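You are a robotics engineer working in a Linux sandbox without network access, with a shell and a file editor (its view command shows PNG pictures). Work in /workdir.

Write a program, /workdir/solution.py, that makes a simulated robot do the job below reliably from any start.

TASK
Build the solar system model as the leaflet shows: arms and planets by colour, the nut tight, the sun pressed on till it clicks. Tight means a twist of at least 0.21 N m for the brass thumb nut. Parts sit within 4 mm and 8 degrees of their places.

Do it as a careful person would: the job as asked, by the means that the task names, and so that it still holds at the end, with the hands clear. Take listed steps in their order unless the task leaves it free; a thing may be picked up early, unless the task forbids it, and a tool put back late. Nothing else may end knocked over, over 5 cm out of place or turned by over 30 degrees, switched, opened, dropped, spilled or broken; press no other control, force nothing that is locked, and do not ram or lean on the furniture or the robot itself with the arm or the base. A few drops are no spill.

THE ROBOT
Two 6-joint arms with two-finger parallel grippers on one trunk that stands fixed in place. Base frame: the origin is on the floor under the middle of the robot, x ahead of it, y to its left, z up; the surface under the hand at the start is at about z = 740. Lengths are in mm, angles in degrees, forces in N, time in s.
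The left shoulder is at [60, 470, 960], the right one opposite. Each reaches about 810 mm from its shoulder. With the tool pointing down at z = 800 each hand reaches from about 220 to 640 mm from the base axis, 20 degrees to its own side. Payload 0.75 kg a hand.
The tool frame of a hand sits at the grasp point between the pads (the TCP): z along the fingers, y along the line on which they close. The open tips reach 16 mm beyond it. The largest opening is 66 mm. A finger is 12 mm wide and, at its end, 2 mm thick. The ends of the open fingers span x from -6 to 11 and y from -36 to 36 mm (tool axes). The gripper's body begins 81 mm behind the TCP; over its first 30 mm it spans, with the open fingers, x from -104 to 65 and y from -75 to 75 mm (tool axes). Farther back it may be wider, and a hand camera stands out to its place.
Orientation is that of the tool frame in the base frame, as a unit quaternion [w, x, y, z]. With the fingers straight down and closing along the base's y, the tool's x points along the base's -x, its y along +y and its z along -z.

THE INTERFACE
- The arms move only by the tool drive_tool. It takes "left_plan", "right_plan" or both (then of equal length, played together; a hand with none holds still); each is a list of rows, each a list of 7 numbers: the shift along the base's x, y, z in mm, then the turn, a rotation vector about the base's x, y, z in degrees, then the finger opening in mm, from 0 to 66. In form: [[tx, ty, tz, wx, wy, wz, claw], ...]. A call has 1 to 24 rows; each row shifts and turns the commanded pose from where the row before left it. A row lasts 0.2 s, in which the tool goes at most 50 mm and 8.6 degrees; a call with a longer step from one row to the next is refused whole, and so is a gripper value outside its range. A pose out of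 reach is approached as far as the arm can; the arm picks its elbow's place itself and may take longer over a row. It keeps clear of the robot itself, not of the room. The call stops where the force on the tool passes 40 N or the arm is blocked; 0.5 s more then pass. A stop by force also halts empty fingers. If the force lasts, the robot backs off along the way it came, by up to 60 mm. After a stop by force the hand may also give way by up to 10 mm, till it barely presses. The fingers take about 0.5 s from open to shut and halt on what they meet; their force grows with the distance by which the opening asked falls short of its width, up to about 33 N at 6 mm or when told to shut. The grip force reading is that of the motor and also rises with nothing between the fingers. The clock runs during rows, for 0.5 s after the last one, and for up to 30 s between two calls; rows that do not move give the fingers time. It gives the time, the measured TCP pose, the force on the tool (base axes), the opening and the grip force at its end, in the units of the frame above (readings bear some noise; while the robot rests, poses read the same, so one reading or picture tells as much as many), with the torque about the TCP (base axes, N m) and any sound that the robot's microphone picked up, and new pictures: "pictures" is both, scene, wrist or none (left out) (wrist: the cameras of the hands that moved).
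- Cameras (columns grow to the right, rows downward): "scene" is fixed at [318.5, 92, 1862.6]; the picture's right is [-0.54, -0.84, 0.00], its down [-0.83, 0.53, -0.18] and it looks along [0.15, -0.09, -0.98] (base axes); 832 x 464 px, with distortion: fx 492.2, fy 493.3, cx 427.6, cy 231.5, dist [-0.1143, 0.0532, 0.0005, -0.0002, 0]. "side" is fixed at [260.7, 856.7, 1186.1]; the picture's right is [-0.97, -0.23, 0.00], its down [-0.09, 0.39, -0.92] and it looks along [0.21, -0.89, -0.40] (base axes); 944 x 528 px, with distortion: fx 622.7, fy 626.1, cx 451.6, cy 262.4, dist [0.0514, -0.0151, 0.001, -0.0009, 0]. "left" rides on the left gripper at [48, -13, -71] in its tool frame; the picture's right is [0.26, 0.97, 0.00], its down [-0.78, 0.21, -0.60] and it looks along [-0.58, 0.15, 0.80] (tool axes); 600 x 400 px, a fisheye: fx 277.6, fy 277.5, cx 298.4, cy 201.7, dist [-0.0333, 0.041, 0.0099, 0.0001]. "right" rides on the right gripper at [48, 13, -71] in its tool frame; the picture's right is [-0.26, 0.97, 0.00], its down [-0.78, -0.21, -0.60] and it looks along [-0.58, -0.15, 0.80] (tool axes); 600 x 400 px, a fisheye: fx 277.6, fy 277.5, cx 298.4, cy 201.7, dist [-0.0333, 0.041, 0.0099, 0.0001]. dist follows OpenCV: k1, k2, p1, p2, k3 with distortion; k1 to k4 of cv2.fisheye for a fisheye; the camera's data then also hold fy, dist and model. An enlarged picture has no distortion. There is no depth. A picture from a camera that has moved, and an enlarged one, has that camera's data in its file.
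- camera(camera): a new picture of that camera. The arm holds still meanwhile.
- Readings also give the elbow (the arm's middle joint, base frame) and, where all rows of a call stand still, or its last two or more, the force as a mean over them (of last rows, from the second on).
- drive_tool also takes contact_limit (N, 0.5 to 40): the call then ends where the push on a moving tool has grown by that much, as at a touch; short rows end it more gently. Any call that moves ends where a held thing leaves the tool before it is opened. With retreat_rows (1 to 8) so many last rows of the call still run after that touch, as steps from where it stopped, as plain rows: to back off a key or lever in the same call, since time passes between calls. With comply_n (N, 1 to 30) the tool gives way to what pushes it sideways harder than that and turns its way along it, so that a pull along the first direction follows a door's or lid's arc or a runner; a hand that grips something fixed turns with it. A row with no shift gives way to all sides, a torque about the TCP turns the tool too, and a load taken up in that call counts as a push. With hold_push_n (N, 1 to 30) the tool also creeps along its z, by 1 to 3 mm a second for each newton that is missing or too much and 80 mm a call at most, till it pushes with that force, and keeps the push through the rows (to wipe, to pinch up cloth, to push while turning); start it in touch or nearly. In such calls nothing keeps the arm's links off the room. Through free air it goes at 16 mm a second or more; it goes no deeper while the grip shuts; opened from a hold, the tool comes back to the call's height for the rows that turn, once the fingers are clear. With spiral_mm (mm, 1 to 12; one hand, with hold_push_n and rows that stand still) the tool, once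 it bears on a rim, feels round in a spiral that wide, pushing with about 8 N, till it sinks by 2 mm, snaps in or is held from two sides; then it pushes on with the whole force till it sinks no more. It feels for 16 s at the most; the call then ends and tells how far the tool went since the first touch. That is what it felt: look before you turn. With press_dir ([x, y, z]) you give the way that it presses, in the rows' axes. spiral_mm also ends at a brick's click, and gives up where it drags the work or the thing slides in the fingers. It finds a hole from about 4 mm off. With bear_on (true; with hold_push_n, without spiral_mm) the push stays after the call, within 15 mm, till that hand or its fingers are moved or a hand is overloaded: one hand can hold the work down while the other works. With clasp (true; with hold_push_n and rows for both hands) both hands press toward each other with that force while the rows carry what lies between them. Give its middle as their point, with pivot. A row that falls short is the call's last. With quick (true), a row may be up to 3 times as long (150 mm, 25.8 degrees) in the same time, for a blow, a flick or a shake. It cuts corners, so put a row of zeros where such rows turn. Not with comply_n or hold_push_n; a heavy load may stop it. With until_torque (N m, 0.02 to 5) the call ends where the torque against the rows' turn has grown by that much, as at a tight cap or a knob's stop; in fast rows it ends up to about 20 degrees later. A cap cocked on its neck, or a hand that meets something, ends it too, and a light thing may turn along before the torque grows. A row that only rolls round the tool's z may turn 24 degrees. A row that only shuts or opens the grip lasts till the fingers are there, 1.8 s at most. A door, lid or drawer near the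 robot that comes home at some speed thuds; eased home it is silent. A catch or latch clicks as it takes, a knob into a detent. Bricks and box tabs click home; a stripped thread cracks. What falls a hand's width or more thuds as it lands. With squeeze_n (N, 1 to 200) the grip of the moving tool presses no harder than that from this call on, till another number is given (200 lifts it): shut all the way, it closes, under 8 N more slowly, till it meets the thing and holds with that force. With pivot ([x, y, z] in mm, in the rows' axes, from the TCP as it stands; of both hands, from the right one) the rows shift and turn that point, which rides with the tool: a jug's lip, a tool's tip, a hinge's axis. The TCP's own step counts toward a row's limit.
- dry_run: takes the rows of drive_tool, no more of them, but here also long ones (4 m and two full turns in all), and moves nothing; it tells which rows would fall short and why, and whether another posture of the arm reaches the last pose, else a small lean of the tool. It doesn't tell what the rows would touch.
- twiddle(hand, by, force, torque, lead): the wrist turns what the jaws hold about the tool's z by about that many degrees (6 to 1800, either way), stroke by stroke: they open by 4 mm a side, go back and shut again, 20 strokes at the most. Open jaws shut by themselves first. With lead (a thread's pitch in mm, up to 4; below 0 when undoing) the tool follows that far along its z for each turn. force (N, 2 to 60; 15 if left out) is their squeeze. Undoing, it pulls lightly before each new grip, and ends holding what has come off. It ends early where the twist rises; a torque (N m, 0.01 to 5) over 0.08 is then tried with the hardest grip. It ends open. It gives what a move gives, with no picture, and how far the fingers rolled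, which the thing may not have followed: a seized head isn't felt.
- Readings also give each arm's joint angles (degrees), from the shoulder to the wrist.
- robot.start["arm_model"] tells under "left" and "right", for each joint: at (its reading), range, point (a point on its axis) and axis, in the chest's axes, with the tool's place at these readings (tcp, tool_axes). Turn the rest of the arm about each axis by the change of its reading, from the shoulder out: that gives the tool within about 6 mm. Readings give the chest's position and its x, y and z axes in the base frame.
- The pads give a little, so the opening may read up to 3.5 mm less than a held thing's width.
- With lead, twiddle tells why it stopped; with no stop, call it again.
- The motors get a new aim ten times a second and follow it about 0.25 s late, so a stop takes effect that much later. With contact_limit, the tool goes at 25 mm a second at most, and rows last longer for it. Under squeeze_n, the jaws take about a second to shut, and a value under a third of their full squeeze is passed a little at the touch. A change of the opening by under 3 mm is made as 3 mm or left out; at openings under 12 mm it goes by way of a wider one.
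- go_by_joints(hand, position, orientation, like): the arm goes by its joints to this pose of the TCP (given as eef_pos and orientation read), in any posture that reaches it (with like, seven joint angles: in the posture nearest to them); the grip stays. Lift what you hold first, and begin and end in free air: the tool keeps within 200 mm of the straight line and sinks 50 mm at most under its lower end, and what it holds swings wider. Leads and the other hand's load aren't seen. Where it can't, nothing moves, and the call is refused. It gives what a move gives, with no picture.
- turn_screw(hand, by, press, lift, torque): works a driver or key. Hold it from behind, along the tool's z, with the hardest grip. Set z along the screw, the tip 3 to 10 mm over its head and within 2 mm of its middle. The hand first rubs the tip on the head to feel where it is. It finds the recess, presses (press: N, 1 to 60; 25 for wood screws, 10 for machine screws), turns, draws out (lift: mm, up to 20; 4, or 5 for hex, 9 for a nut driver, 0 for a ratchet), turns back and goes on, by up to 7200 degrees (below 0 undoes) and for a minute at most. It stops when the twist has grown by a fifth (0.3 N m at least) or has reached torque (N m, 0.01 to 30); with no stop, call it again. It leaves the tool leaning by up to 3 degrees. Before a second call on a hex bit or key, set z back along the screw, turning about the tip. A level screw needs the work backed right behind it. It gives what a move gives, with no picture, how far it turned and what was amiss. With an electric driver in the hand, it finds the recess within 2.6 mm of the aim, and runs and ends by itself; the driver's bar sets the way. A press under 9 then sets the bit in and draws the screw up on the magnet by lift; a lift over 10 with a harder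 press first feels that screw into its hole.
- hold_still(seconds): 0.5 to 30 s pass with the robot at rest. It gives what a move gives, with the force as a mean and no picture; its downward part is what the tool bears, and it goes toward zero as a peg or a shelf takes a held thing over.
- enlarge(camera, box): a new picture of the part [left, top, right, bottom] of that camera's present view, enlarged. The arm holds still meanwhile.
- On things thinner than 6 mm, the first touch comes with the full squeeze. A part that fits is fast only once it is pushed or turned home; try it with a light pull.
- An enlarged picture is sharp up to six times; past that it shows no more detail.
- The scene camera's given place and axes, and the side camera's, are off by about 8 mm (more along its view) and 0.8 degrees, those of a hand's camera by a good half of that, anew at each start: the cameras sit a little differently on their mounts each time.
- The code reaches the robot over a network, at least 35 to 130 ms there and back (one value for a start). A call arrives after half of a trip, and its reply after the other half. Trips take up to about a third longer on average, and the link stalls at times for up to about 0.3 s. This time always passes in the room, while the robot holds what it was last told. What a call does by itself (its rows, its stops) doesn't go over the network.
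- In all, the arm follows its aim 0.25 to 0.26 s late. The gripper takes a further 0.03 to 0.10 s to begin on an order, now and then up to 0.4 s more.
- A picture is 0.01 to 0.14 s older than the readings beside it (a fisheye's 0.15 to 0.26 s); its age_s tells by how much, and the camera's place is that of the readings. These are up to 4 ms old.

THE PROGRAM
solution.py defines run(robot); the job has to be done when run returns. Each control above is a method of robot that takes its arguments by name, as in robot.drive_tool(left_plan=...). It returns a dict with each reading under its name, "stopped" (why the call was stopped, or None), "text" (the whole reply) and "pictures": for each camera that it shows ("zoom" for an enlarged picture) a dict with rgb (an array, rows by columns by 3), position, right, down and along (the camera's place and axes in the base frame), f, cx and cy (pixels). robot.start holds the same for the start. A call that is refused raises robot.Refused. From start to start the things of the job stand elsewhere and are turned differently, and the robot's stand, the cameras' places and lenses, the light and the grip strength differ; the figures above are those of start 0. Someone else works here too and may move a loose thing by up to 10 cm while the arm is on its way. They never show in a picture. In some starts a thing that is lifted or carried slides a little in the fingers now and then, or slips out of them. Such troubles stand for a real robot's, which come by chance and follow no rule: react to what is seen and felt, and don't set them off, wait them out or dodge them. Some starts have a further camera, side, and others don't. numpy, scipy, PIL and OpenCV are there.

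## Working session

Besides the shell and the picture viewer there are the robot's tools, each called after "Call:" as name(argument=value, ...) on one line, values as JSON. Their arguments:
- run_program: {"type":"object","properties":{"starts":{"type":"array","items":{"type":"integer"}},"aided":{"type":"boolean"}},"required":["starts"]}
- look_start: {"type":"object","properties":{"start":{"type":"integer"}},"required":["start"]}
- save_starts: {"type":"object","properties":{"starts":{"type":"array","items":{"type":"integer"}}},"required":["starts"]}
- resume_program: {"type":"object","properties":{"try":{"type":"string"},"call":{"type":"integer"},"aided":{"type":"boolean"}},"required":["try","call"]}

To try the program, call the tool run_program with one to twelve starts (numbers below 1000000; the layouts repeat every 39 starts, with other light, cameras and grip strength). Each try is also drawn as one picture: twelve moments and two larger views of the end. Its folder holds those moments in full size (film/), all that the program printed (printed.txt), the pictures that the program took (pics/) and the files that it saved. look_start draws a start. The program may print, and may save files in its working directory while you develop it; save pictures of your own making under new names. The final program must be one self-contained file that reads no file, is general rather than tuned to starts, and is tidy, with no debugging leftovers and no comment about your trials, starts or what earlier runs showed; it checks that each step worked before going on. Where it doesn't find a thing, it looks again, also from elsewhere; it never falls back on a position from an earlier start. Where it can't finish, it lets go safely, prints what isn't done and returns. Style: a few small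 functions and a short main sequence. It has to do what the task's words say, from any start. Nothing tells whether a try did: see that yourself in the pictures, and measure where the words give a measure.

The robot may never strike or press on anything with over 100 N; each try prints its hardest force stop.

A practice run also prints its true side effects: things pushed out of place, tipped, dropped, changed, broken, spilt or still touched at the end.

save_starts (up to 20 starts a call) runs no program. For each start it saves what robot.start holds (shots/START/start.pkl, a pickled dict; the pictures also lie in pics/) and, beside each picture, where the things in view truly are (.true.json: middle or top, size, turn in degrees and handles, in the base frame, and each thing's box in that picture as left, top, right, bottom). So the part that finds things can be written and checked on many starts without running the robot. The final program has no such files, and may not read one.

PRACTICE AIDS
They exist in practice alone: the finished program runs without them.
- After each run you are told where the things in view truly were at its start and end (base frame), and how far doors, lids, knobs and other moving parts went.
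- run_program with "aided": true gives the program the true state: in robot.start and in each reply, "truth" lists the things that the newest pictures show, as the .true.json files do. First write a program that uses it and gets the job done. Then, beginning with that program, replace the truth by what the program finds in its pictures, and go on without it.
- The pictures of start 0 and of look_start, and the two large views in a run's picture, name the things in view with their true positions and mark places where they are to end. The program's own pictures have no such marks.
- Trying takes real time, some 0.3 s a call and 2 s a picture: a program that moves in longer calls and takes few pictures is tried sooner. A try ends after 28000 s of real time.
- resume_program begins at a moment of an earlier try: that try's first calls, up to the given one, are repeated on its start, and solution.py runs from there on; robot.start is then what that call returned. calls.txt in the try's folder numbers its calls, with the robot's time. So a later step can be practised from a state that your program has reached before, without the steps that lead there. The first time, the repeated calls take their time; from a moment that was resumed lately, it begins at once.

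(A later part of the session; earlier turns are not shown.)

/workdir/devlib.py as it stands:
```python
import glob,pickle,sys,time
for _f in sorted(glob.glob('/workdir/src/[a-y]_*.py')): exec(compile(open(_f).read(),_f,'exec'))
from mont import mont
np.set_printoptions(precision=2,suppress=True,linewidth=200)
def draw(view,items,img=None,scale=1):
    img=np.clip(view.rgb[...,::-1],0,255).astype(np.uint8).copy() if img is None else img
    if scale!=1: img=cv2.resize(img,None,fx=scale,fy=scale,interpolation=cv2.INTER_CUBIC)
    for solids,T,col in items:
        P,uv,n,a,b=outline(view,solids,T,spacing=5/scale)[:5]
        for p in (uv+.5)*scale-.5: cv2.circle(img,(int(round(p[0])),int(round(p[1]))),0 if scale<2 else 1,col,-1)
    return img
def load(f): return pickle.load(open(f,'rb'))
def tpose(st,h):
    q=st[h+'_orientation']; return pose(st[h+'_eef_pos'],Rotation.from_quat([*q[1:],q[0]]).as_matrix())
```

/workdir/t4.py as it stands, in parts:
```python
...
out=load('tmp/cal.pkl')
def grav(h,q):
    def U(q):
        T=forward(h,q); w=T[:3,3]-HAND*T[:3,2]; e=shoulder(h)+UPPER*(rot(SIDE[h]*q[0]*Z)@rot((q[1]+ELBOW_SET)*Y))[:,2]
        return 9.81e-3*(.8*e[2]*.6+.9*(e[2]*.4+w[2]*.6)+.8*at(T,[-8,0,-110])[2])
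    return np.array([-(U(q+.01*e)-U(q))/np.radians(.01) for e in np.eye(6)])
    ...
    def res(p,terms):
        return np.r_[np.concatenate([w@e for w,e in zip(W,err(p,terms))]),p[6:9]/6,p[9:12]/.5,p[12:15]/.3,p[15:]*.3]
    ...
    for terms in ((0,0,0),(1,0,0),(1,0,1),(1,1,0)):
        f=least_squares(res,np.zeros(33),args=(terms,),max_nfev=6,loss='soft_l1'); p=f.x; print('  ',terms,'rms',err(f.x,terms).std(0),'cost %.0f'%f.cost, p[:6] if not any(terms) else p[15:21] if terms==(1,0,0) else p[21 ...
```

```bash
cd /workdir && python3 - <<'EOF'
s=open('t4.py').read()
s=s.replace("f=least_squares(res,np.zeros(33),args=(terms,),max_nfev=6,loss='soft_l1')","f=gn(lambda p:res(p,terms),np.zeros(33))")
s=s.replace("def grav","""class F: pass
def gn(fun,p):
    for it in range(5):
        r=fun(p)
        if it<2: J=np.array([(fun(p+.01*e)-r)/.01 for e in np.eye(len(p))]).T
        w=1/np.sqrt(1+(r/3)**2) if it else np.ones(len(r)); p=p-np.linalg.solve((J.T*w)@J,(J.T*w)@r)
    f=F(); f.x=p; f.cost=(fun(p)**2).sum()/2; return f
def grav""",1)
open('t4.py','w').write(s)
EOF
python3 t4.py
```

```text
3 left 24 sd [0.13 0.2  0.28 0.13 0.11 0.11]
   (0, 0, 0) rms [0.16 0.18 0.36 0.13 0.16 0.04] cost 89 [-0.02 -0.   -0.16 -0.07  0.06 -0.6 ] 
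   (1, 0, 0) rms [0.16 0.18 0.34 0.13 0.15 0.05] cost 87 [ 0.    0.    0.02 -0.03  0.03 -0.98] [-2.5   1.75  1.63  0.14 -0.73 -0.01]
   (1, 0, 1) rms [0.16 0.19 0.34 0.13 0.15 0.05] cost 86 [ 0.   -0.    0.    0.01  0.   -0.06] 
   (1, 1, 0) rms [0.2  0.2  0.35 0.09 0.14 0.04] cost 41 [ 1.28  2.21 -2.53 -0.27  0.08  0.  ] 
3 right 19 sd [0.12 0.22 0.25 0.13 0.11 0.12]
   (0, 0, 0) rms [0.42 0.36 0.52 0.18 0.11 0.12] cost 511 [-0.07  0.69 -0.26 -3.54  3.68  0.66] 
   (1, 0, 0) rms [0.25 0.29 0.26 0.2  0.15 0.1 ] cost 275 [ 0.   -0.05 -0.04 -0.03  0.51 -0.34] [-2.32 -1.4   2.62  0.13 -0.26  0.03]
   (1, 0, 1) rms [0.26 0.26 0.25 0.19 0.15 0.1 ] cost 285 [ 0.   -0.    0.   -0.02  0.04 -0.03] 
   (1, 1, 0) rms [0.13 0.33 0.27 0.14 0.12 0.05] cost 51 [ 7.6   5.28 -3.2  -0.52  0.16  0.  ] 
5 left 24 sd [0.2  0.17 0.27 0.12 0.12 0.12]
   (0, 0, 0) rms [0.21 0.21 0.22 0.19 0.15 0.05] cost 71 [ 0.14 -0.1   0.11 -0.32 -0.13  0.68] 
   (1, 0, 0) rms [0.21 0.22 0.2  0.18 0.15 0.05] cost 69 [ 0.    0.    0.04 -0.03 -0.08 -1.2 ] [ 3.27  1.16 -1.58  0.14 -0.27  0.04]
   (1, 0, 1) rms [0.21 0.22 0.2  0.18 0.15 0.05] cost 68 [ 0.   -0.   -0.   -0.01 -0.02 -0.08] 
   (1, 1, 0) rms [0.21 0.22 0.21 0.15 0.14 0.05] cost 44 [-0.44  0.5  -2.83 -0.27 -0.22  0.  ] 
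5 right 24 sd [0.2  0.19 0.29 0.12 0.12 0.12]
   (0, 0, 0) rms [0.24 0.2  0.33 0.13 0.11 0.04] cost 57 [ 0.12  0.02 -0.08 -0.34 -0.    1.  ] 
   (1, 0, 0) rms [0.25 0.21 0.3  0.13 0.1  0.03] cost 54 [ 0.   -0.    0.03 -0.06  0.   -0.44] [ 7.09  5.64 -6.75 -0.11 -0.36 -0.02]
   (1, 0, 1) rms [0.25 0.21 0.3  0.13 0.1  0.03] cost 53 [ 0.    0.    0.   -0.02 -0.01 -0.01] 
   (1, 1, 0) rms [0.22 0.2  0.3  0.1  0.07 0.03] cost 27 [-0.62  0.63 -2.83  0.36 -0.39  0.  ] 
22 left 24 sd [0.13 0.17 0.28 0.13 0.12 0.11]
   (0, 0, 0) rms [0.13 0.21 0.29 0.2  0.14 0.07] cost 232 [ 0.38  0.04 -0.61  0.92 -0.52  1.  ] 
   (1, 0, 0) rms [0.17 0.19 0.26 0.23 0.14 0.07] cost 206 [ 0.    0.01  0.03  0.19  0.01 -0.84] [-0.49  3.26 -3.09 -0.08 -0.17 -0.04]
   (1, 0, 1) rms [0.17 0.18 0.26 0.23 0.14 0.07] cost 206 [ 0.   -0.    0.    0.01 -0.   -0.07] 
   (1, 1, 0) rms [0.16 0.18 0.28 0.1  0.12 0.04] cost 33 [-2.25  3.85 -3.09 -0.57  0.15  0.01] 
22 right 24 sd [0.13 0.14 0.27 0.13 0.13 0.11]
   (0, 0, 0) rms [0.14 0.17 0.36 0.18 0.17 0.07] cost 139 [ 0.31  0.01 -0.24  0.55 -0.95  0.14] 
   (1, 0, 0) rms [0.18 0.22 0.34 0.18 0.15 0.06] cost 112 [ 0.    0.02  0.05  0.23 -0.03 -1.65] [-4.23 -7.68  1.97 -0.18  0.07  0.09]
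   (1, 0, 1) rms [0.18 0.2  0.35 0.19 0.14 0.06] cost 108 [ 0.    0.   -0.    0.    0.04 -0.09] 
   (1, 1, 0) rms [0.14 0.18 0.31 0.11 0.08 0.03] cost 31 [-4.15 -0.27 -2.9   0.12  0.39 -0.  ] 
27 left 17 sd [0.19 0.18 0.3  0.13 0.14 0.13]
   (0, 0, 0) rms [0.37 0.61 0.41 0.29 0.18 0.11] cost 221 [-1.82 -0.42  0.01  3.6   2.59  2.62] 
   (1, 0, 0) rms [0.33 0.49 0.37 0.33 0.21 0.12] cost 176 [0.   0.   0.26 0.09 0.47 0.42] [ 4.98 -9.91 -8.37  0.13 -0.45 -0.07]
   (1, 0, 1) rms [0.31 0.49 0.36 0.34 0.21 0.12] cost 170 [ 0.    0.   -0.    0.02 -0.56  0.  ] 
   (1, 1, 0) rms [0.31 0.45 0.39 0.22 0.18 0.11] cost 105 [ 4.13 -0.76 -2.87 -1.2  -0.46 -0.  ] 
27 right 24 sd [0.19 0.19 0.28 0.11 0.12 0.12]
   (0, 0, 0) rms [0.3  0.32 0.31 0.21 0.15 0.05] cost 183 [-1.12 -0.19 -0.05  1.96  2.39  0.27] 
   (1, 0, 0) rms [0.34 0.36 0.33 0.19 0.12 0.05] cost 158 [-0.   -0.02 -0.05 -0.18 -0.09 -1.06] [-6.4  -1.56  1.22 -0.02 -0.24  0.15]
   (1, 0, 1) rms [0.31 0.35 0.33 0.2  0.12 0.05] cost 143 [-0.    0.    0.    0.   -0.08 -0.07] 
   (1, 1, 0) rms [0.31 0.25 0.31 0.11 0.11 0.03] cost 73 [ 5.19 -1.03 -3.29  0.59 -0.33  0.  ] 
```

```bash
cd /workdir && ls -la && wc -l src/*.py && cat src/a_math.py
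```

```text
total 84
drwxr-xr-x  8 agent agent 4096 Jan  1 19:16 .
drwxr-xr-x 22 root  root  4096 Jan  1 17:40 ..
-rw-r--r--  1 agent agent 2015 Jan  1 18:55 dev0.py
-rw-r--r--  1 agent agent 3249 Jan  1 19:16 dev1.py
-rw-r--r--  1 agent agent  816 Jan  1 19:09 devlib.py
-rw-r--r--  1 agent agent 1278 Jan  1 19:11 mont.py
drwxr-xr-x  2 agent agent 4096 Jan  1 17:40 pics
drwxr-xr-x 14 agent agent 4096 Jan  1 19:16 runs
drwxr-xr-x 41 agent agent 4096 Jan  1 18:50 shots
-rw-r--r--  1 agent agent 8578 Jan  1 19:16 solution.py
drwxr-xr-x  2 agent agent 4096 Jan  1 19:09 src
drwxr-xr-x  3 agent agent 4096 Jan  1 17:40 start0
-rw-r--r--  1 agent agent  986 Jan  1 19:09 t1.py
-rw-r--r--  1 agent agent 2309 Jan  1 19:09 t2.py
-rw-r--r--  1 agent agent  836 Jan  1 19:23 t3.py
-rw-r--r--  1 agent agent 2026 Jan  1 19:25 t4.py
-rw-r--r--  1 agent agent 1012 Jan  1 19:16 t5.py
drwxr-xr-x  2 agent agent 4096 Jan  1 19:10 tmp
-rw-r--r--  1 agent agent  263 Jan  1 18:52 truth.py
  111 src/a_math.py
  168 src/b_vision.py
   76 src/c_fit.py
  355 total
import numpy as np
import cv2
from scipy.spatial.transform import Rotation

# ---------------------------------------------------------------- geometry
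X, Y, Z = np.eye(3)


def unit(v):
    v = np.asarray(v, float)
    return v / np.maximum(np.linalg.norm(v, axis=-1, keepdims=True), 1e-9)


def norm(v):
    return float(np.linalg.norm(v))


def rot(v):
    """Rotation matrix of a rotation vector in degrees."""
    return cv2.Rodrigues(np.radians(np.asarray(v, float)))[0]


def rotvec(R):
    return Rotation.from_matrix(R[:3, :3]).as_rotvec(degrees=True)


def pose(p=(0, 0, 0), R=np.eye(3)):
    T = np.eye(4)
    T[:3, :3], T[:3, 3] = R, p
    return T


def turn(v):
    return pose(R=rot(v))


def inv(T):
    return pose(-T[:3, :3].T @ T[:3, 3], T[:3, :3].T)


def at(T, points):
    return np.asarray(points, float) @ T[:3, :3].T + T[:3, 3]


def axes(z, x):
    """Right-handed frame with this z axis and its x axis as near to x as can be."""
    z = unit(z)
    y = unit(np.cross(z, x))
    return np.column_stack([np.cross(y, z), y, z])


def heading(degrees):
    return np.array([np.cos(np.radians(degrees)), np.sin(np.radians(degrees)), 0.])


def bearing(v):
    return float(np.degrees(np.arctan2(v[1], v[0])))


def angle(a, b):
    return float(np.degrees(np.arccos(np.clip(unit(a) @ unit(b), -1, 1))))


def wrap(degrees):
    return (degrees + 180.) % 360. - 180.


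def nudge(T, d):
    """T shifted by d[:3] and turned about its own origin by d[3:], both in the outer frame's axes."""
    return pose(T[:3, 3] + d[:3], rot(d[3:6]) @ T[:3, :3])


def gap_between(A, B):
    """The nudge that takes pose A to pose B."""
    return np.r_[B[:3, 3] - A[:3, 3], rotvec(B[:3, :3] @ A[:3, :3].T)]


# ---------------------------------------------------------------- kinematics
SIDE = {'left': -1, 'right': 1}
UPPER, FORE, HAND, ELBOW_SET = 305.9, 300., 199.6, 11.31
Q_LOW = np.array([-170, -100, 24, -168, -100, -172.])
Q_HIGH = np.array([170, 68, 160, 168, 122, 172.])


def shoulder(hand):
    return np.array([60., -470. * SIDE[hand], 960.])


def forward(hand, q):
    s = SIDE[hand]
    R = rot(s * q[0] * Z)
    p = shoulder(hand) + UPPER * (R @ rot((q[1] + ELBOW_SET) * Y))[:, 2]
    R = R @ rot((q[1] + q[2]) * Y)
    p = p + FORE * R[:, 2]
    R = R @ rot(s * q[3] * Z) @ rot(q[4] * Y) @ rot(s * q[5] * Z)
    return pose(p + HAND * R[:, 2], R)


def inverse(hand, T):
    """Joint angles for a tool pose (elbow up, wrist not flipped), or None where it is out of reach."""
    s = SIDE[hand]
    w = T[:3, 3] - HAND * T[:3, 2] - shoulder(hand)
    c = (w @ w - UPPER ** 2 - FORE ** 2) / (2 * UPPER * FORE)
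    if abs(c) >= 1:
        return None
    bend = np.arccos(c)
    lift = np.arctan2(np.hypot(w[0], w[1]), w[2]) - np.arctan2(FORE * np.sin(bend), UPPER + FORE * c)
    M = (rot(bearing(w) * Z) @ rot(np.degrees(lift + bend) * Y)).T @ T[:3, :3]
    q = np.array([s * bearing(w), np.degrees(lift) - ELBOW_SET, np.degrees(bend) + ELBOW_SET,
                  s * bearing(M[:, 2]), angle(M[:, 2], Z), s * bearing([-M[2, 0], M[2, 1]])])
    return q if (q >= Q_LOW).all() and (q <= Q_HIGH).all() else None
```

```bash
cd /workdir && cat src/b_vision.py src/c_fit.py
```

```text
# ---------------------------------------------------------------- pictures
class View:
    """A picture with its lens and the pose T of its camera (x right, y down, z along the view)."""

    def __init__(self, picture, T=None):
        self.rgb = picture['rgb'].astype(np.float32)
        self.smooth = cv2.GaussianBlur(self.rgb, (0, 0), 0.9)
        self.size = np.array(self.rgb.shape[1::-1])
        self.f = np.array([picture['f'], picture.get('fy', picture['f'])])
        self.c = np.array([picture['cx'], picture['cy']])
        self.lens, self.k = picture.get('model'), picture.get('dist')
        self.told = pose(picture['position'], axes(picture['along'], picture['right']))
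        self.T = self.told if T is None else T

    def pixels(self, points):
        p = at(inv(self.T), points)
        xy = p[..., :2] / np.maximum(p[..., 2:], 1.)
        r = np.maximum(np.linalg.norm(xy, axis=-1, keepdims=True), 1e-9)
        return xy * self._bend(r) / r * self.f + self.c

    def rays(self, pixels):
        xy = (np.asarray(pixels, float) - self.c) / self.f
        r = np.maximum(np.linalg.norm(xy, axis=-1, keepdims=True), 1e-9)
        table = np.tan(np.linspace(0, 1.45, 400))
        xy = xy / r * (np.interp(r, self._bend(table), table) if self.lens else r)
        return unit(np.concatenate([xy, np.ones_like(r)], -1)) @ self.T[:3, :3].T

    def _bend(self, r):
        if self.lens == 'fisheye':
            t = np.arctan(r)
            return t * (1 + sum(k * t ** (2 * i + 2) for i, k in enumerate(self.k)))
        if self.lens:
            s = np.minimum(r, 1.2) ** 2
            return r * (1 + self.k[0] * s + self.k[1] * s * s)
        return r

    def on_level(self, pixels, z):
        d = self.rays(pixels)
        return self.T[:3, 3] + d * (z - self.T[2, 3]) / np.minimum(d[..., 2:], -1e-3)

    def inside(self, pixels, margin=2):
        return ((pixels > margin) & (pixels < self.size - 1 - margin)).all(-1)


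def sample(image, pixels):
    """Values of an image at an array of sub-pixel places."""
    flat = pixels.reshape(-1, 2).astype(np.float32)
    padded = np.resize(flat, (len(flat) // 1024 + 1, 1024, 2))
    out = cv2.remap(image, padded, None, cv2.INTER_LINEAR, borderMode=cv2.BORDER_REPLICATE)
    return out.reshape(-1, *image.shape[2:])[:len(flat)].reshape(pixels.shape[:-1] + image.shape[2:])


# ---------------------------------------------------------------- solids
class Solid:
    """A box, an upright cylinder or a ball, with its half sizes, in the frame T of a part."""

    def __init__(self, kind, T, half, colour):
        self.kind, self.T, self.half, self.colour = kind, T, np.array(half, float), colour

    def moved(self, T):
        return Solid(self.kind, T @ self.T, self.half, self.colour)

    def hit(self, eye, rays):
        """Distance to the first hit of each ray (inf for a miss), and the surface normal there."""
        o, d, h = at(inv(self.T), eye), rays @ self.T[:3, :3], self.half
        d = np.where(np.abs(d) < 1e-9, 1e-9, d)
        near, far = np.minimum((-h - o) / d, (h - o) / d), np.maximum((-h - o) / d, (h - o) / d)
        curved = {'box': 0, 'rod': 2, 'ball': 3}[self.kind]
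        if curved:
            a, b = (d[:, :curved] ** 2).sum(1), d[:, :curved] @ o[:curved]
            square = b * b - a * (o[:curved] @ o[:curved] - h[0] ** 2)
            root = np.sqrt(np.maximum(square, 0))
            near[:, :curved] = np.where(square > 0, (-b - root) / a, 1e9)[:, None]
            far[:, :curved] = ((-b + root) / a)[:, None]
        t, face = near.max(1), near.argmax(1)
        normal = -np.sign(d) * np.eye(3)[face]
        if curved:
            radial = (o + d * t[:, None]) * (np.arange(3) < curved) / h[0]
            normal = np.where((face < curved)[:, None], radial, normal)
        return np.where((t < far.min(1)) & (t > 0), t, np.inf), normal @ self.T[:3, :3].T

    def distance(self, points):
        p = np.abs(at(inv(self.T), points))
        if self.kind == 'ball':
            return np.linalg.norm(p, axis=-1) - self.half[0]
        if self.kind == 'rod':
            p = np.stack([np.hypot(p[..., 0], p[..., 1]), p[..., 2]], -1)
        out = p - self.half[-p.shape[-1]:]
        return np.linalg.norm(np.maximum(out, 0), axis=-1) + np.minimum(out.max(-1), 0)

    def edges(self, eye, step):
        """Points and tangents, about a step apart, on all lines that may show as edges from the eye."""
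        o, h = at(inv(self.T), eye), self.half
        lines, circles = [], []
        if self.kind == 'box':
            for i in range(3):
                a, b, c = np.roll(np.diag(h), -i, 0)
                lines += [(s * b + t * c, a) for s in (-1, 1) for t in (-1, 1) if h[i] > .2 and (h[2] > .2 or i == 2 or (s, t)[1 - i] > 0)]
        elif self.kind == 'rod':
            circles = [(s * h[2] * Z, h[0], np.eye(3)) for s in ((-1, 1) if h[2] > .2 else (1,))]
            if h[2] > .2 and norm(o[:2]) > 1.1 * h[0]:
                spread = np.degrees(np.arccos(h[0] / norm(o[:2])))
                lines = [(h[0] * heading(bearing(o) + s * spread), h[2] * Z) for s in (-1, 1)]
        elif norm(o) > h[0]:
            k = (h[0] / norm(o)) ** 2
            circles = [(o * k, h[0] * np.sqrt(1 - k), axes(o, [.3, .5, .8]))]
        P, D = [np.zeros((0, 3))], [np.zeros((0, 3))]
        for middle, reach in lines:
            n = int(np.clip(2 * norm(reach) / step, 2, 40))
            P.append(middle + ((np.arange(n) + 1.) / (n + 1) * 2 - 1)[:, None] * reach)
            D.append(np.tile(unit(reach), (n, 1)))
        for middle, radius, R in circles:
            t = np.linspace(0, 2 * np.pi, int(np.clip(6.3 * radius / step, 10, 90)), endpoint=False)[:, None]
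            P.append(middle + radius * (np.cos(t) * R[:, 0] + np.sin(t) * R[:, 1]))
            D.append(np.cos(t) * R[:, 1] - np.sin(t) * R[:, 0])
        return at(self.T, np.vstack(P)), np.vstack(D) @ self.T[:3, :3].T


def box(low, high, colour, T=np.eye(4)):
    low, high = np.array(low, float), np.array(high, float)
    return Solid('box', T @ pose((low + high) / 2), (high - low) / 2, colour)


def rod(radius, z0, z1, colour, x=0., y=0.):
    return Solid('rod', pose([x, y, (z0 + z1) / 2]), [radius, radius, (z1 - z0) / 2], colour)


def ball(radius, z, colour):
    return Solid('ball', pose([0, 0, z]), [radius] * 3, colour)


def placed(solids, T):
    return [s.moved(T) for s in solids]


def cast(solids, eye, rays):
    """Which solid each ray meets first (-1 for none), how far off, and the normal there."""
    hits = [s.hit(eye, rays) for s in solids]
    t = np.array([h[0] for h in hits])
    first, rows = t.argmin(0), np.arange(len(rays))
    depth = t[first, rows]
    return np.where(np.isfinite(depth), first, -1), depth, np.array([h[1] for h in hits])[first, rows]


def outline(view, solids, T, hiders=(), spacing=7.):
    """The edges of a part at pose T that show in a view: points in the part's frame, their pixels,
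    normals in the picture, and the colours on the near and the far side of each normal."""
    eye, world = view.T[:3, 3], placed(solids, T)
    found = [s.edges(eye, spacing * norm(s.T[:3, 3] - eye) / view.f[0]) for s in world]
    P, D = (np.vstack([f[i] for f in found]) for i in (0, 1))
    owner = np.repeat(np.arange(len(world)), [len(f[0]) for f in found])
    uv = view.pixels(P)
    along = view.pixels(P + .1 * D) - uv
    keep = view.inside(uv, 4) & ((P - eye) @ view.T[:3, 2] > 20)
    keep &= np.linalg.norm(along, axis=1) > .025 * view.f[0] / np.linalg.norm(P - eye, axis=1)
    P, uv, owner, n = P[keep], uv[keep], owner[keep], unit(along[keep]) @ [[0, 1], [-1, 0]]
    world = world + list(hiders)
    colours = np.array([s.colour for s in world] + [''])
    reach = np.linalg.norm(P - eye, axis=1)
    (i, di, ni), (j, dj, nj) = (cast(world, eye, view.rays(uv + s * .6 * n)) for s in (-1, 1))
    di, dj = np.minimum(di, 1e5), np.minimum(dj, 1e5)
    slack = 1.5 + 4 * reach / view.f[0]
    own = ((i == owner) | (j == owner)) & (np.minimum(di, dj) > reach - slack - 2)
    distinct = (colours[i] != colours[j]) | ((ni * nj).sum(1) < .7) | (np.abs(di - dj) > 2 * slack + 2)
    keep = own & distinct
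    return at(inv(T), P[keep]), uv[keep], n[keep], colours[i][keep], colours[j][keep]


# ---------------------------------------------------------------- fitting a part to its edges
def edge_score(view, near, far, colour_near, colour_far):
    """How well each pair of colours on either side of a place speaks for the edge expected there."""
    return 1.


def scan(view, uv, n, a, b, reach):
    """Along each normal, the offsets and strengths of the three likeliest places of its edge."""
    s = np.arange(-reach - 3, reach + 4.)
    line = uv[:, None] + s[:, None] * n[:, None]
    side = (n @ [[0, 1], [-1, 0]])[:, None]
    c = sum(sample(view.smooth, line + k * side) for k in (-1.5, 0, 1.5)) / 3
    step = np.linalg.norm(c[:, 2:] - c[:, :-2], axis=2)
    before, here, after = step[:, 1:-3], step[:, 2:-2], step[:, 3:-1]
    offset = s[3:-3] + np.clip((before - after) / np.minimum(2 * (before - 2 * here + after), -1e-6), -.5, .5)
    strength = here ** 2 / (here ** 2 + (5 + .05 * c[:, 3:-3].mean(2)) ** 2) * ((here >= before) & (here > after))
    strength = strength * edge_score(view, c[:, :-6], c[:, 6:], a, b) * view.inside(line[:, 3:-3])
    best = np.argsort(-strength, axis=1)[:, :3]
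    return np.take_along_axis(offset, best, 1), np.take_along_axis(strength, best, 1)


def slide(view, solids, T, hiders, reach):
    """T shifted across the line of sight to where the outline matches best, within reach (mm)."""
    P, uv, n, a, b = outline(view, solids, T, hiders, 12.)
    if len(P) < 8:
        return T, 0.
    middle = at(T, P.mean(0))
    distance = norm(middle - view.T[:3, 3])
    radius = reach * view.f[0] / distance
    step = max(2., radius / 16)
    g = np.arange(-int(radius / step), int(radius / step) + 1) * step
    shifts = np.array([(u, v) for u in g for v in g if np.hypot(u, v) <= radius])
    image = cv2.GaussianBlur(view.rgb, (0, 0), step / 2)
    places = uv[:, None] + shifts
    near, far = (sample(image, places + s * step * n[:, None]) for s in (-1, 1))
    d = np.linalg.norm(far - near, axis=2)
    score = d / (d + 10 + .1 * (near + far).mean(2)) * edge_score(view, near, far, a, b) * view.inside(places)
    score = score.mean(0) * (1 - .15 * (shifts ** 2).sum(1) / radius ** 2)
    ray = view.rays(view.pixels(middle) + shifts[score.argmax()])
    return pose(T[:3, 3] + view.T[:3, 3] + distance * ray - middle, T[:3, :3]), float(score.max())


def fit(views, solids, T, prior, hiders=(), reaches=(10, 7, 4, 3), about=None):
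    """The pose near T that lays a part's outline on the edges in the views.
    prior is the 6 x 6 covariance of T's error. Returns the pose, its covariance and the share of the outline found."""
    start, stiffness = T if about is None else about, np.linalg.inv(prior)
    H, share = stiffness, 0.
    for reach in reaches:
        seen = []
        for view in views:
            P, uv, n, a, b = outline(view, solids, T, hiders)
            if len(P):
                seen.append((view, P, uv, n, *scan(view, uv, n, a, b, reach)))
        if not seen:
            return start, prior, 0.
        for sigma in (reach / 2, reach / 3, reach / 4, reach / 5):
            H, g, found = stiffness.copy(), stiffness @ gap_between(T, start), []
            for view, P, uv, n, offset, strength in seen:
                now = ((view.pixels(at(T, P)) - uv) * n).sum(1)
                J = np.stack([((view.pixels(at(nudge(T, d), P)) - uv) * n).sum(1) - now for d in .01 * np.eye(6)], 1) / .01
                miss = offset - now[:, None]
                w = strength * np.exp(-.5 * (miss / sigma) ** 2)
                w /= w.sum(1, keepdims=True) + .12
                weight = 1 / (4 * sigma ** 2 + 4)
                H += weight * (J.T * w.sum(1)) @ J
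                g += weight * J.T @ (w * miss).sum(1)
                found.append((strength * np.exp(-.5 * (miss / 1.2) ** 2)).max(1))
            T = nudge(T, np.linalg.solve(H, g))
            share = float(np.concatenate(found).mean())
    return T, np.linalg.inv(H), share


def spread(mm, degrees):
    return np.diag(np.r_[np.broadcast_to(mm, 3), np.broadcast_to(degrees, 3)] ** 2.)
```

```bash
cd /workdir && cat dev1.py devlib.py mont.py t1.py t2.py truth.py; cat t4.py
```

```text
import pickle, time, os
class B:
    def __init__(s,robot):
        s.r=robot; s.last=robot.start; s.gap={h:robot.start[h+'_finger_gap'] for h in SIDE}; s.n=0
    def q(s,h): return np.delete(s.last[h+'_joint angles'],2)
    def pose(s,h):
        q=s.last[h+'_orientation']; return pose(s.last[h+'_eef_pos'],Rotation.from_quat([*q[1:],q[0]]).as_matrix())
    def call(s,name,**k):
        t=time.time(); r=getattr(s.r,name)(**k); s.dt=time.time()-t
        if 'left_eef_pos' in r: s.last=r
        return r
    def rows(s,h,rows,**k):
        rows=[[float(x) for x in r]+[float(s.gap[h])] for r in rows]
        for i in range(0,len(rows),24):
            r=s.call('drive_tool',**{h+'_plan':rows[i:i+24]},**k)
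        return r
    def rel(s,h,d,w=(0,0,0),gap=None,n=None,still=0,**k):
        d=np.r_[d,w].astype(float)
        if gap is not None: s.gap[h]=gap
        n=n or max(1,int(np.ceil(max(norm(d[:3])/40,norm(d[3:])/8))))
        return s.rows(h,[d/n]*n+[np.zeros(6)]*still,**k)
    def go(s,h,T,it=1,gap=None,still=0,**k):
        if gap is not None: s.gap[h]=gap
        q1=inverse(h,T)
        if q1 is None: print('unreachable',h,T[:3,3]); return None
        for i in range(it):
            T0=s.pose(h); q0=s.q(h)
            if norm(gap_between(T0,T)[3:])<20 and abs(q1[5]-q0[5])<90:
                d=gap_between(T0,T); r=s.rel(h,d[:3],d[3:],still=still,**k)
            else:
                n=int(max(norm(T[:3,3]-T0[:3,3])/40,np.abs(q1-q0).max()/8))+1
                while True:
                    P=[T0]+[pose(T0[:3,3]+(T[:3,3]-T0[:3,3])*t,forward(h,q0+(q1-q0)*t)[:3,:3]) for t in np.arange(1,n+1)/n]
                    rows=[gap_between(a,b) for a,b in zip(P,P[1:])]
                    if max(norm(r[3:]) for r in rows)<8.4: break
                    n+=1
                r=s.rows(h,rows+[np.zeros(6)]*still,**k)
            print('go',h,np.round(T[:3,3],1),'err',np.round(gap_between(T,s.pose(h)),1),'F',r[h+'_contact_force'],r['stopped'])
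        return r
    def pic(s,cam,box=None,tag=''):
        r=s.call('enlarge',camera=cam,box=[int(x) for x in box]) if box is not None else s.call('camera',camera=cam)
        p=dict(list(r['pictures'].values())[0]); p['state']={k:v for k,v in s.last.items() if k not in('pictures','text','arm_model')}; p['cam']=cam;p['truth']=r.get('truth');p['tag']=tag;p['box']=box
        pickle.dump(p,open(f'p{s.n:03d}.pkl','wb')); cv2.imwrite(f'p{s.n:03d}.jpg',p['rgb'][...,::-1]); s.n+=1
        return p
DOWN=rot([0,180,0])
def look_pose(h,target,dist,yaw,tilt=(0,0,0),px=(0,-0.36)):
    R=rot(tilt)@rot(yaw*Z)@DOWN
    s=SIDE[h]; c=np.array([48,13*s,-71.]); right=np.array([-.26*s,.97,0]); dn=np.array([-.78,-.21*s,-.6]); al=np.array([-.58,-.15*s,.8])
    d=unit(al+px[0]*right+px[1]*dn)
    return pose(np.array(target)-R@(c+dist*d),R)

def boxfor(b,h,target,radius):
    s=SIDE[h]; T=b.pose(h)@pose([48,13*s,-71.],axes([-.58,-.15*s,.8],[-.26*s,.97,0]))
    p=at(inv(T),target); r=np.hypot(p[0],p[1]); th=np.arctan2(r,p[2]); c=np.array([298,201])+277*th*p[:2]/r
    w=max(277*radius/norm(p),40)
    return [max(c[0]-w,0),max(c[1]-w,0),min(c[0]+w,599),min(c[1]+w,399)]
def shot(b,h,target,radius,tag):
    b.call('hold_still',seconds=.6); return b.pic(h,boxfor(b,h,target,radius),tag)
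import glob,pickle,sys,time
for _f in sorted(glob.glob('/workdir/src/[a-y]_*.py')): exec(compile(open(_f).read(),_f,'exec'))
from mont import mont
np.set_printoptions(precision=2,suppress=True,linewidth=200)
def draw(view,items,img=None,scale=1):
    img=np.clip(view.rgb[...,::-1],0,255).astype(np.uint8).copy() if img is None else img
    if scale!=1: img=cv2.resize(img,None,fx=scale,fy=scale,interpolation=cv2.INTER_CUBIC)
    for solids,T,col in items:
        P,uv,n,a,b=outline(view,solids,T,spacing=5/scale)[:5]
        for p in (uv+.5)*scale-.5: cv2.circle(img,(int(round(p[0])),int(round(p[1]))),0 if scale<2 else 1,col,-1)
    return img
def load(f): return pickle.load(open(f,'rb'))
def tpose(st,h):
    q=st[h+'_orientation']; return pose(st[h+'_eef_pos'],Rotation.from_quat([*q[1:],q[0]]).as_matrix())
import sys,cv2,numpy as np
def mont(files,out,cols=3,w=600):
    ims=[]
    for f in files:
        i=cv2.imread(f) if isinstance(f,str) else f
        i=cv2.resize(i,(w,int(i.shape[0]*w/i.shape[1])),interpolation=cv2.INTER_AREA)
        if isinstance(f,str): cv2.putText(i,f.split('/')[-1][:-4],(3,14),0,.5,(0,255,0),1)
        ims.append(i)
    rows=[]
    for k in range(0,len(ims),cols):
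        r=ims[k:k+cols]; h=max(i.shape[0] for i in r)
        r=[cv2.copyMakeBorder(i,0,h-i.shape[0],0,0,0) for i in r]
        r=np.hstack(r); rows.append(cv2.copyMakeBorder(r,0,0,0,cols*w-r.shape[1],0))
    cv2.imwrite(out,np.vstack(rows))
if __name__=='__main__':
    mont(sys.argv[3:],'/workdir/tmp/m.png',int(sys.argv[1]),int(sys.argv[2]))
def scat(x,y,c=None,w=300,h=200,title='',yr=None):
    im=np.full((h,w,3),255,np.uint8); x=np.asarray(x,float); y=np.asarray(y,float)
    x0,x1=x.min(),x.max()+1e-6; y0,y1=(y.min(),y.max()+1e-6) if yr is None else yr
    for i in range(len(x)):
        cv2.circle(im,(int(10+(w-20)*(x[i]-x0)/(x1-x0)),int(h-10-(h-30)*(y[i]-y0)/(y1-y0))),3,(255,0,0) if c is None or c[i]>0 else (0,0,255),-1)
    cv2.putText(im,f'{title} x {x0:.2f}..{x1:.2f} y {y0:.1f}..{y1:.1f}',(2,12),0,.42,(0,0,0),1); cv2.rectangle(im,(0,0),(w-1,h-1),(0,0,0)); return im
from devlib import *
from scipy.optimize import least_squares
COL=['grey','white','blue','red','orange','yellow','teal','purple']
def base_model(g,a0=0):
    s=[rod(g['R'],0,g['h'],'navy'),rod(g['Rh'],g['h'],g['hh'],'wood'),rod(g['rp'],g['hh'],g['hp'],'steel')]
    for k,c in enumerate(COL):
        T=turn([0,0,45*k+a0]); w=g['w']/2
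        s.append(box([g['rs']-w,-w,g['hh']],[g['rs']+w,w,g['hh']+.05],'hole',T))
        p=g['rd']*heading(45*k+a0); s.append(rod(g['dot'],g['h'],g['h']+.05,c,p[0],p[1]))
    return s
G=dict(R=80,h=18,Rh=46,hh=40,rp=4,hp=108,w=11,rs=31,rd=62,dot=10.5)
if __name__=='__main__':
    d='runs/006_start8/'; tr=load(d+'truth.pkl')['solar system base']
    T=pose([*tr['centre'][:2],740],rot([0,0,tr['yaw']]))
    ims=[]
    for k in (1,3,7,15,31,34):
        v=View(load(d+f'p{k:03d}.pkl')); t=time.time()
        ims.append(draw(v,[(base_model(G),T,(0,255,0)),([rod(3,18,19,'x',62,0)],T,(0,0,255))])); print(time.time()-t)
    mont(ims,'tmp/m.png',3,600)
from t1 import *
G=dict(R=80,h=18,Rh=45,hh=40,rp=4,hp=108,w=11,rs=31,rd=62,dot=10.5)
def shape_fit(items,model,G,keys,fixed=(),it=4,prior=spread(10,5),verbose=True,reach=4):
    # items: [views,T,hiders]; joint estimate of shape by Schur complement
    G=dict(G)
    for _ in range(it):
        m=model(G); Hs=np.eye(len(keys))*1e-2; gs=np.zeros(len(keys)); sh=[]
        ms=[model({**G,k:G[k]+.02}) for k in keys]
        for I in items:
            I[1],C,s=fit(I[0],m,I[1],prior,reaches=(4,3)); sh.append(s); T=I[1]
            if s<.3: continue
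            H=np.zeros((6+len(keys),)*2); g=np.zeros(6+len(keys)); H[:6,:6]=np.linalg.inv(prior)
            for v in I[0]:
                P,uv,n,a,b=outline(v,m,T)[:5]; off,st=scan(v,uv,n,a,b,reach)
                J=[((v.pixels(at(nudge(T,d),P))-uv)*n).sum(1)/.01 for d in .01*np.eye(6)]
                own=np.argmin([np.abs(s.distance(P)) for s in m[::-1]],0); own=len(m)-1-own
                for mk in ms:
                    Q=P.copy()
                    for i,(s0,s1) in enumerate(zip(m,mk)):
                        k=own==i; Q[k]=at(s1.T,at(inv(s0.T),P[k])*s1.half/s0.half)
                    J.append(((v.pixels(at(T,Q))-uv)*n).sum(1)/.02)
                J=np.array(J).T; w=st*np.exp(-.5*(off/1.5)**2); w/=w.sum(1,keepdims=True)+.1
                H+=(J.T*w.sum(1))@J; g+=J.T@(w*off).sum(1)
            A=np.linalg.solve(H[:6,:6],H[:6,6:]); Hs+=H[6:,6:]-H[6:,:6]@A; gs+=g[6:]-A.T@g[:6]
        d=np.linalg.solve(Hs,gs)
        for k,x in zip(keys,d): G[k]+=x
        if verbose: print({k:round(float(G[k]),2) for k in keys},np.round(np.mean(sh),3),np.round(np.min(sh),3))
    return G
if __name__=='__main__':
    items=[]
    d='runs/006_start8/'; tr=load(d+'truth.pkl')['solar system base']
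    T0=pose([*tr['centre'][:2],740],rot([0,0,tr['yaw']-157.5]))
    for f in sorted(glob.glob(d+'p*.pkl'))[1:]:
        v=View(load(f)); t=time.time(); m=base_model(G)
        T,s0=slide(v,m,T0,(),25); T,C,s=fit([v],m,T,spread(10,4))
        items.append([[v],T]); print(f[-8:],round(s0,2),round(s,2),gap_between(T0,T),np.sqrt(np.diag(C)),round(time.time()-t,2)) if len(items)%5==0 else 0
    G=shape_fit(items,base_model,G,[k for k in G if k!='R'],it=6)
    mont([draw(I[0][0],[(base_model(G),I[1],(0,255,0))]) for I in items[::9]],'tmp/m.png',3,600)
import json,glob,pickle
def truth(i):
    d={}
    for f in glob.glob(f'/workdir/shots/{i}/pics/*.true.json'):
        for t in json.load(open(f))['things']: d[t['name']]=t
    return d
def start(i): return pickle.load(open(f'/workdir/shots/{i}/start.pkl','rb'))
from devlib import *
from scipy.optimize import least_squares
out=load('tmp/cal.pkl')
class F: pass
def gn(fun,p):
    for it in range(5):
        r=fun(p)
        if it<2: J=np.array([(fun(p+.01*e)-r)/.01 for e in np.eye(len(p))]).T
        w=1/np.sqrt(1+(r/3)**2) if it else np.ones(len(r)); p=p-np.linalg.solve((J.T*w)@J,(J.T*w)@r)
    f=F(); f.x=p; f.cost=(fun(p)**2).sum()/2; return f
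def grav(h,q):
    def U(q):
        T=forward(h,q); w=T[:3,3]-HAND*T[:3,2]; e=shoulder(h)+UPPER*(rot(SIDE[h]*q[0]*Z)@rot((q[1]+ELBOW_SET)*Y))[:,2]
        return 9.81e-3*(.8*e[2]*.6+.9*(e[2]*.4+w[2]*.6)+.8*at(T,[-8,0,-110])[2])
    return np.array([-(U(q+.01*e)-U(q))/np.radians(.01) for e in np.eye(6)])
for st,D in out.items():
  for h in SIDE:
    d=[x for x in D if x['h']==h]
    M=np.mean([inv(x['tool'])@x['told'] for x in d],0); M[:3,:3]=axes(M[:3,2],M[:3,0])
    g=np.array([grav(h,x['q']) for x in d]); gm=g-g.mean(0)
    def err(p,terms):
        r=[]
        for i,x in enumerate(d):
            q=x['q']; dq=p[:6]+terms[0]*p[15:21]*gm[i]+terms[2]*p[27:33]*np.tanh(g[i]/.05)
            Tt=x['told']@inv(M)
            T=forward(h,q+dq)@inv(forward(h,q))@Tt@nudge(M,p[6:12])
            if terms[1]: S=pose(shoulder(h)); T=nudge(S,p[21:27])@inv(S)@T
            B=T@inv(x['told'])@x['T']
            r.append(gap_between(nudge(x['T0'],np.r_[p[12:14],0,0,0,p[14]])@pose([0,0,35]),B@pose([0,0,35])))
        return np.array(r)
    W=[np.linalg.inv(np.linalg.cholesky(x['C']+spread(.2,.08))) for x in d]
    def res(p,terms):
        return np.r_[np.concatenate([w@e for w,e in zip(W,err(p,terms))]),p[6:9]/6,p[9:12]/.5,p[12:15]/.3,p[15:]*.3]
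    print(st,h,len(d),'sd',np.mean([np.sqrt(np.diag(x['C'])) for x in d],0))
    for terms in ((0,0,0),(1,0,0),(1,0,1),(1,1,0)):
        f=gn(lambda p:res(p,terms),np.zeros(33)); p=f.x; print('  ',terms,'rms',err(f.x,terms).std(0),'cost %.0f'%f.cost, p[:6] if not any(terms) else p[15:21] if terms==(1,0,0) else p[21:27] if terms[1] else p[27:33], p[6:12] if terms==(1,0,0) else '')
```

```bash
cd /workdir && ls runs runs/003_start0 | head -80; cat shots/0/pics/000_scene.true.json | head -c 2500
```

```text
runs:
003_start0
004_start0
005_start0
006_start1
006_start34
006_start6
006_start8
007_start8
008_start22
008_start27
008_start3
008_start5

runs/003_start0:
calls.txt
film
film.png
pics
printed.txt
solution.py
z_arms_zoom.png
z_balls_zoom.png
z_ballsr_zoom.png
z_ballstop_zoom.png
z_base_zoom.png
z_basetop_zoom.png
z_leaf1_zoom.png
z_leaf2_zoom.png
z_leaf3_zoom.png
z_leaf4_zoom.png
z_leaf_zoom.png
{"time_s": 0.0, "things": [{"name": "solar system base", "centre": [408.0, -4.0, 794.0], "size": [160.0, 160.0, 108.0], "yaw": -12.0, "tilt": 0, "foot_top_z": [740.0, 848.0], "box": [404, 224, 476, 294]}, {"name": "mercury arm", "centre": [385.0, 331.0, 757.0], "size": [53.0, 12.0, 40.0], "yaw": 60.0, "tilt": 90, "foot_top_z": [751.0, 763.0], "box": [303, 338, 328, 357]}, {"name": "venus arm", "centre": [600.0, 331.0, 757.0], "size": [66.0, 12.0, 40.0], "yaw": 154.0, "tilt": 90, "foot_top_z": [751.0, 763.0], "box": [261, 249, 278, 279]}, {"name": "earth arm", "centre": [323.0, 190.0, 757.0], "size": [79.0, 12.0, 40.0], "yaw": 147.0, "tilt": 90, "foot_top_z": [751.0, 763.0]}, {"name": "mars arm", "centre": [507.0, 186.0, 771.0], "size": [92.0, 12.0, 40.0], "yaw": -91.0, "tilt": 0, "foot_top_z": [751.0, 790.0], "box": [324, 252, 362, 279]}, {"name": "jupiter arm", "centre": [489.0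, 384.0, 758.0], "size": [107.0, 12.0, 40.0], "yaw": -72.0, "tilt": 3, "foot_top_z": [736.0, 780.0], "box": [252, 299, 291, 340]}, {"name": "saturn arm", "centre": [338.0, 341.0, 757.0], "size": [123.0, 12.0, 40.0], "yaw": 114.0, "tilt": 90, "foot_top_z": [751.0, 763.0], "box": [299, 343, 346, 394]}, {"name": "uranus arm", "centre": [584.0, 209.0, 771.0], "size": [139.0, 12.0, 40.0], "yaw": -91.0, "tilt": 0, "foot_top_z": [751.0, 790.0], "box": [289, 224, 346, 260]}, {"name": "neptune arm", "centre": [475.0, 147.0, 757.0], "size": [155.0, 12.0, 40.0], "yaw": 147.0, "tilt": 90, "foot_top_z": [751.0, 763.0], "box": [356, 235, 378, 304]}, {"name": "mercury ball", "centre": [470.0, -395.0, 767.0], "size": [18.0, 18.0, 33.0], "yaw": 96.0, "tilt": 0, "foot_top_z": [751.0, 784.0], "box": [566, 145, 573, 152]}, {"name": "venus ball", "centre": [526.0, -388.0, 770.0], "size": [24.0, 24.0, 39.0], "yaw": -40.0, "tilt": 0, "foot_top_z": [751.0, 790.0], "box": [548, 125, 559, 137]}, {"name": "earth ball", "centre": [578.0, -396.0, 771.0], "size": [25.0, 25.0, 40.0], "yaw": 106.0, "tilt": 0, "foot_top_z": [751.0, 791.0], "box": [538, 105, 550, 118]}, {"name": "mars ball", "centre": [449.0, -193.0, 758.0], "size": [21.0, 21.0, 36.0], "yaw": 93.0, "tilt": 0, "foot_top_z": [740.0, 776.0], "box": [497, 196, 506, 206]}, {"name": "jupiter ball", "centre": [375.0, -414.0, 781.0], "size": [46.0, 46.0, 61.0], "yaw": 78.0, "tilt": 0, "foot_top_z": [751.0, 812.0], "box": [591, 167, 610, 179]}, {"name": "saturn ball", "centre": [526.0, -305.0, 777.0], "size": [44.0, 44.0, 53.0], "yaw": 160.0, "tilt": 0, "foo
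```

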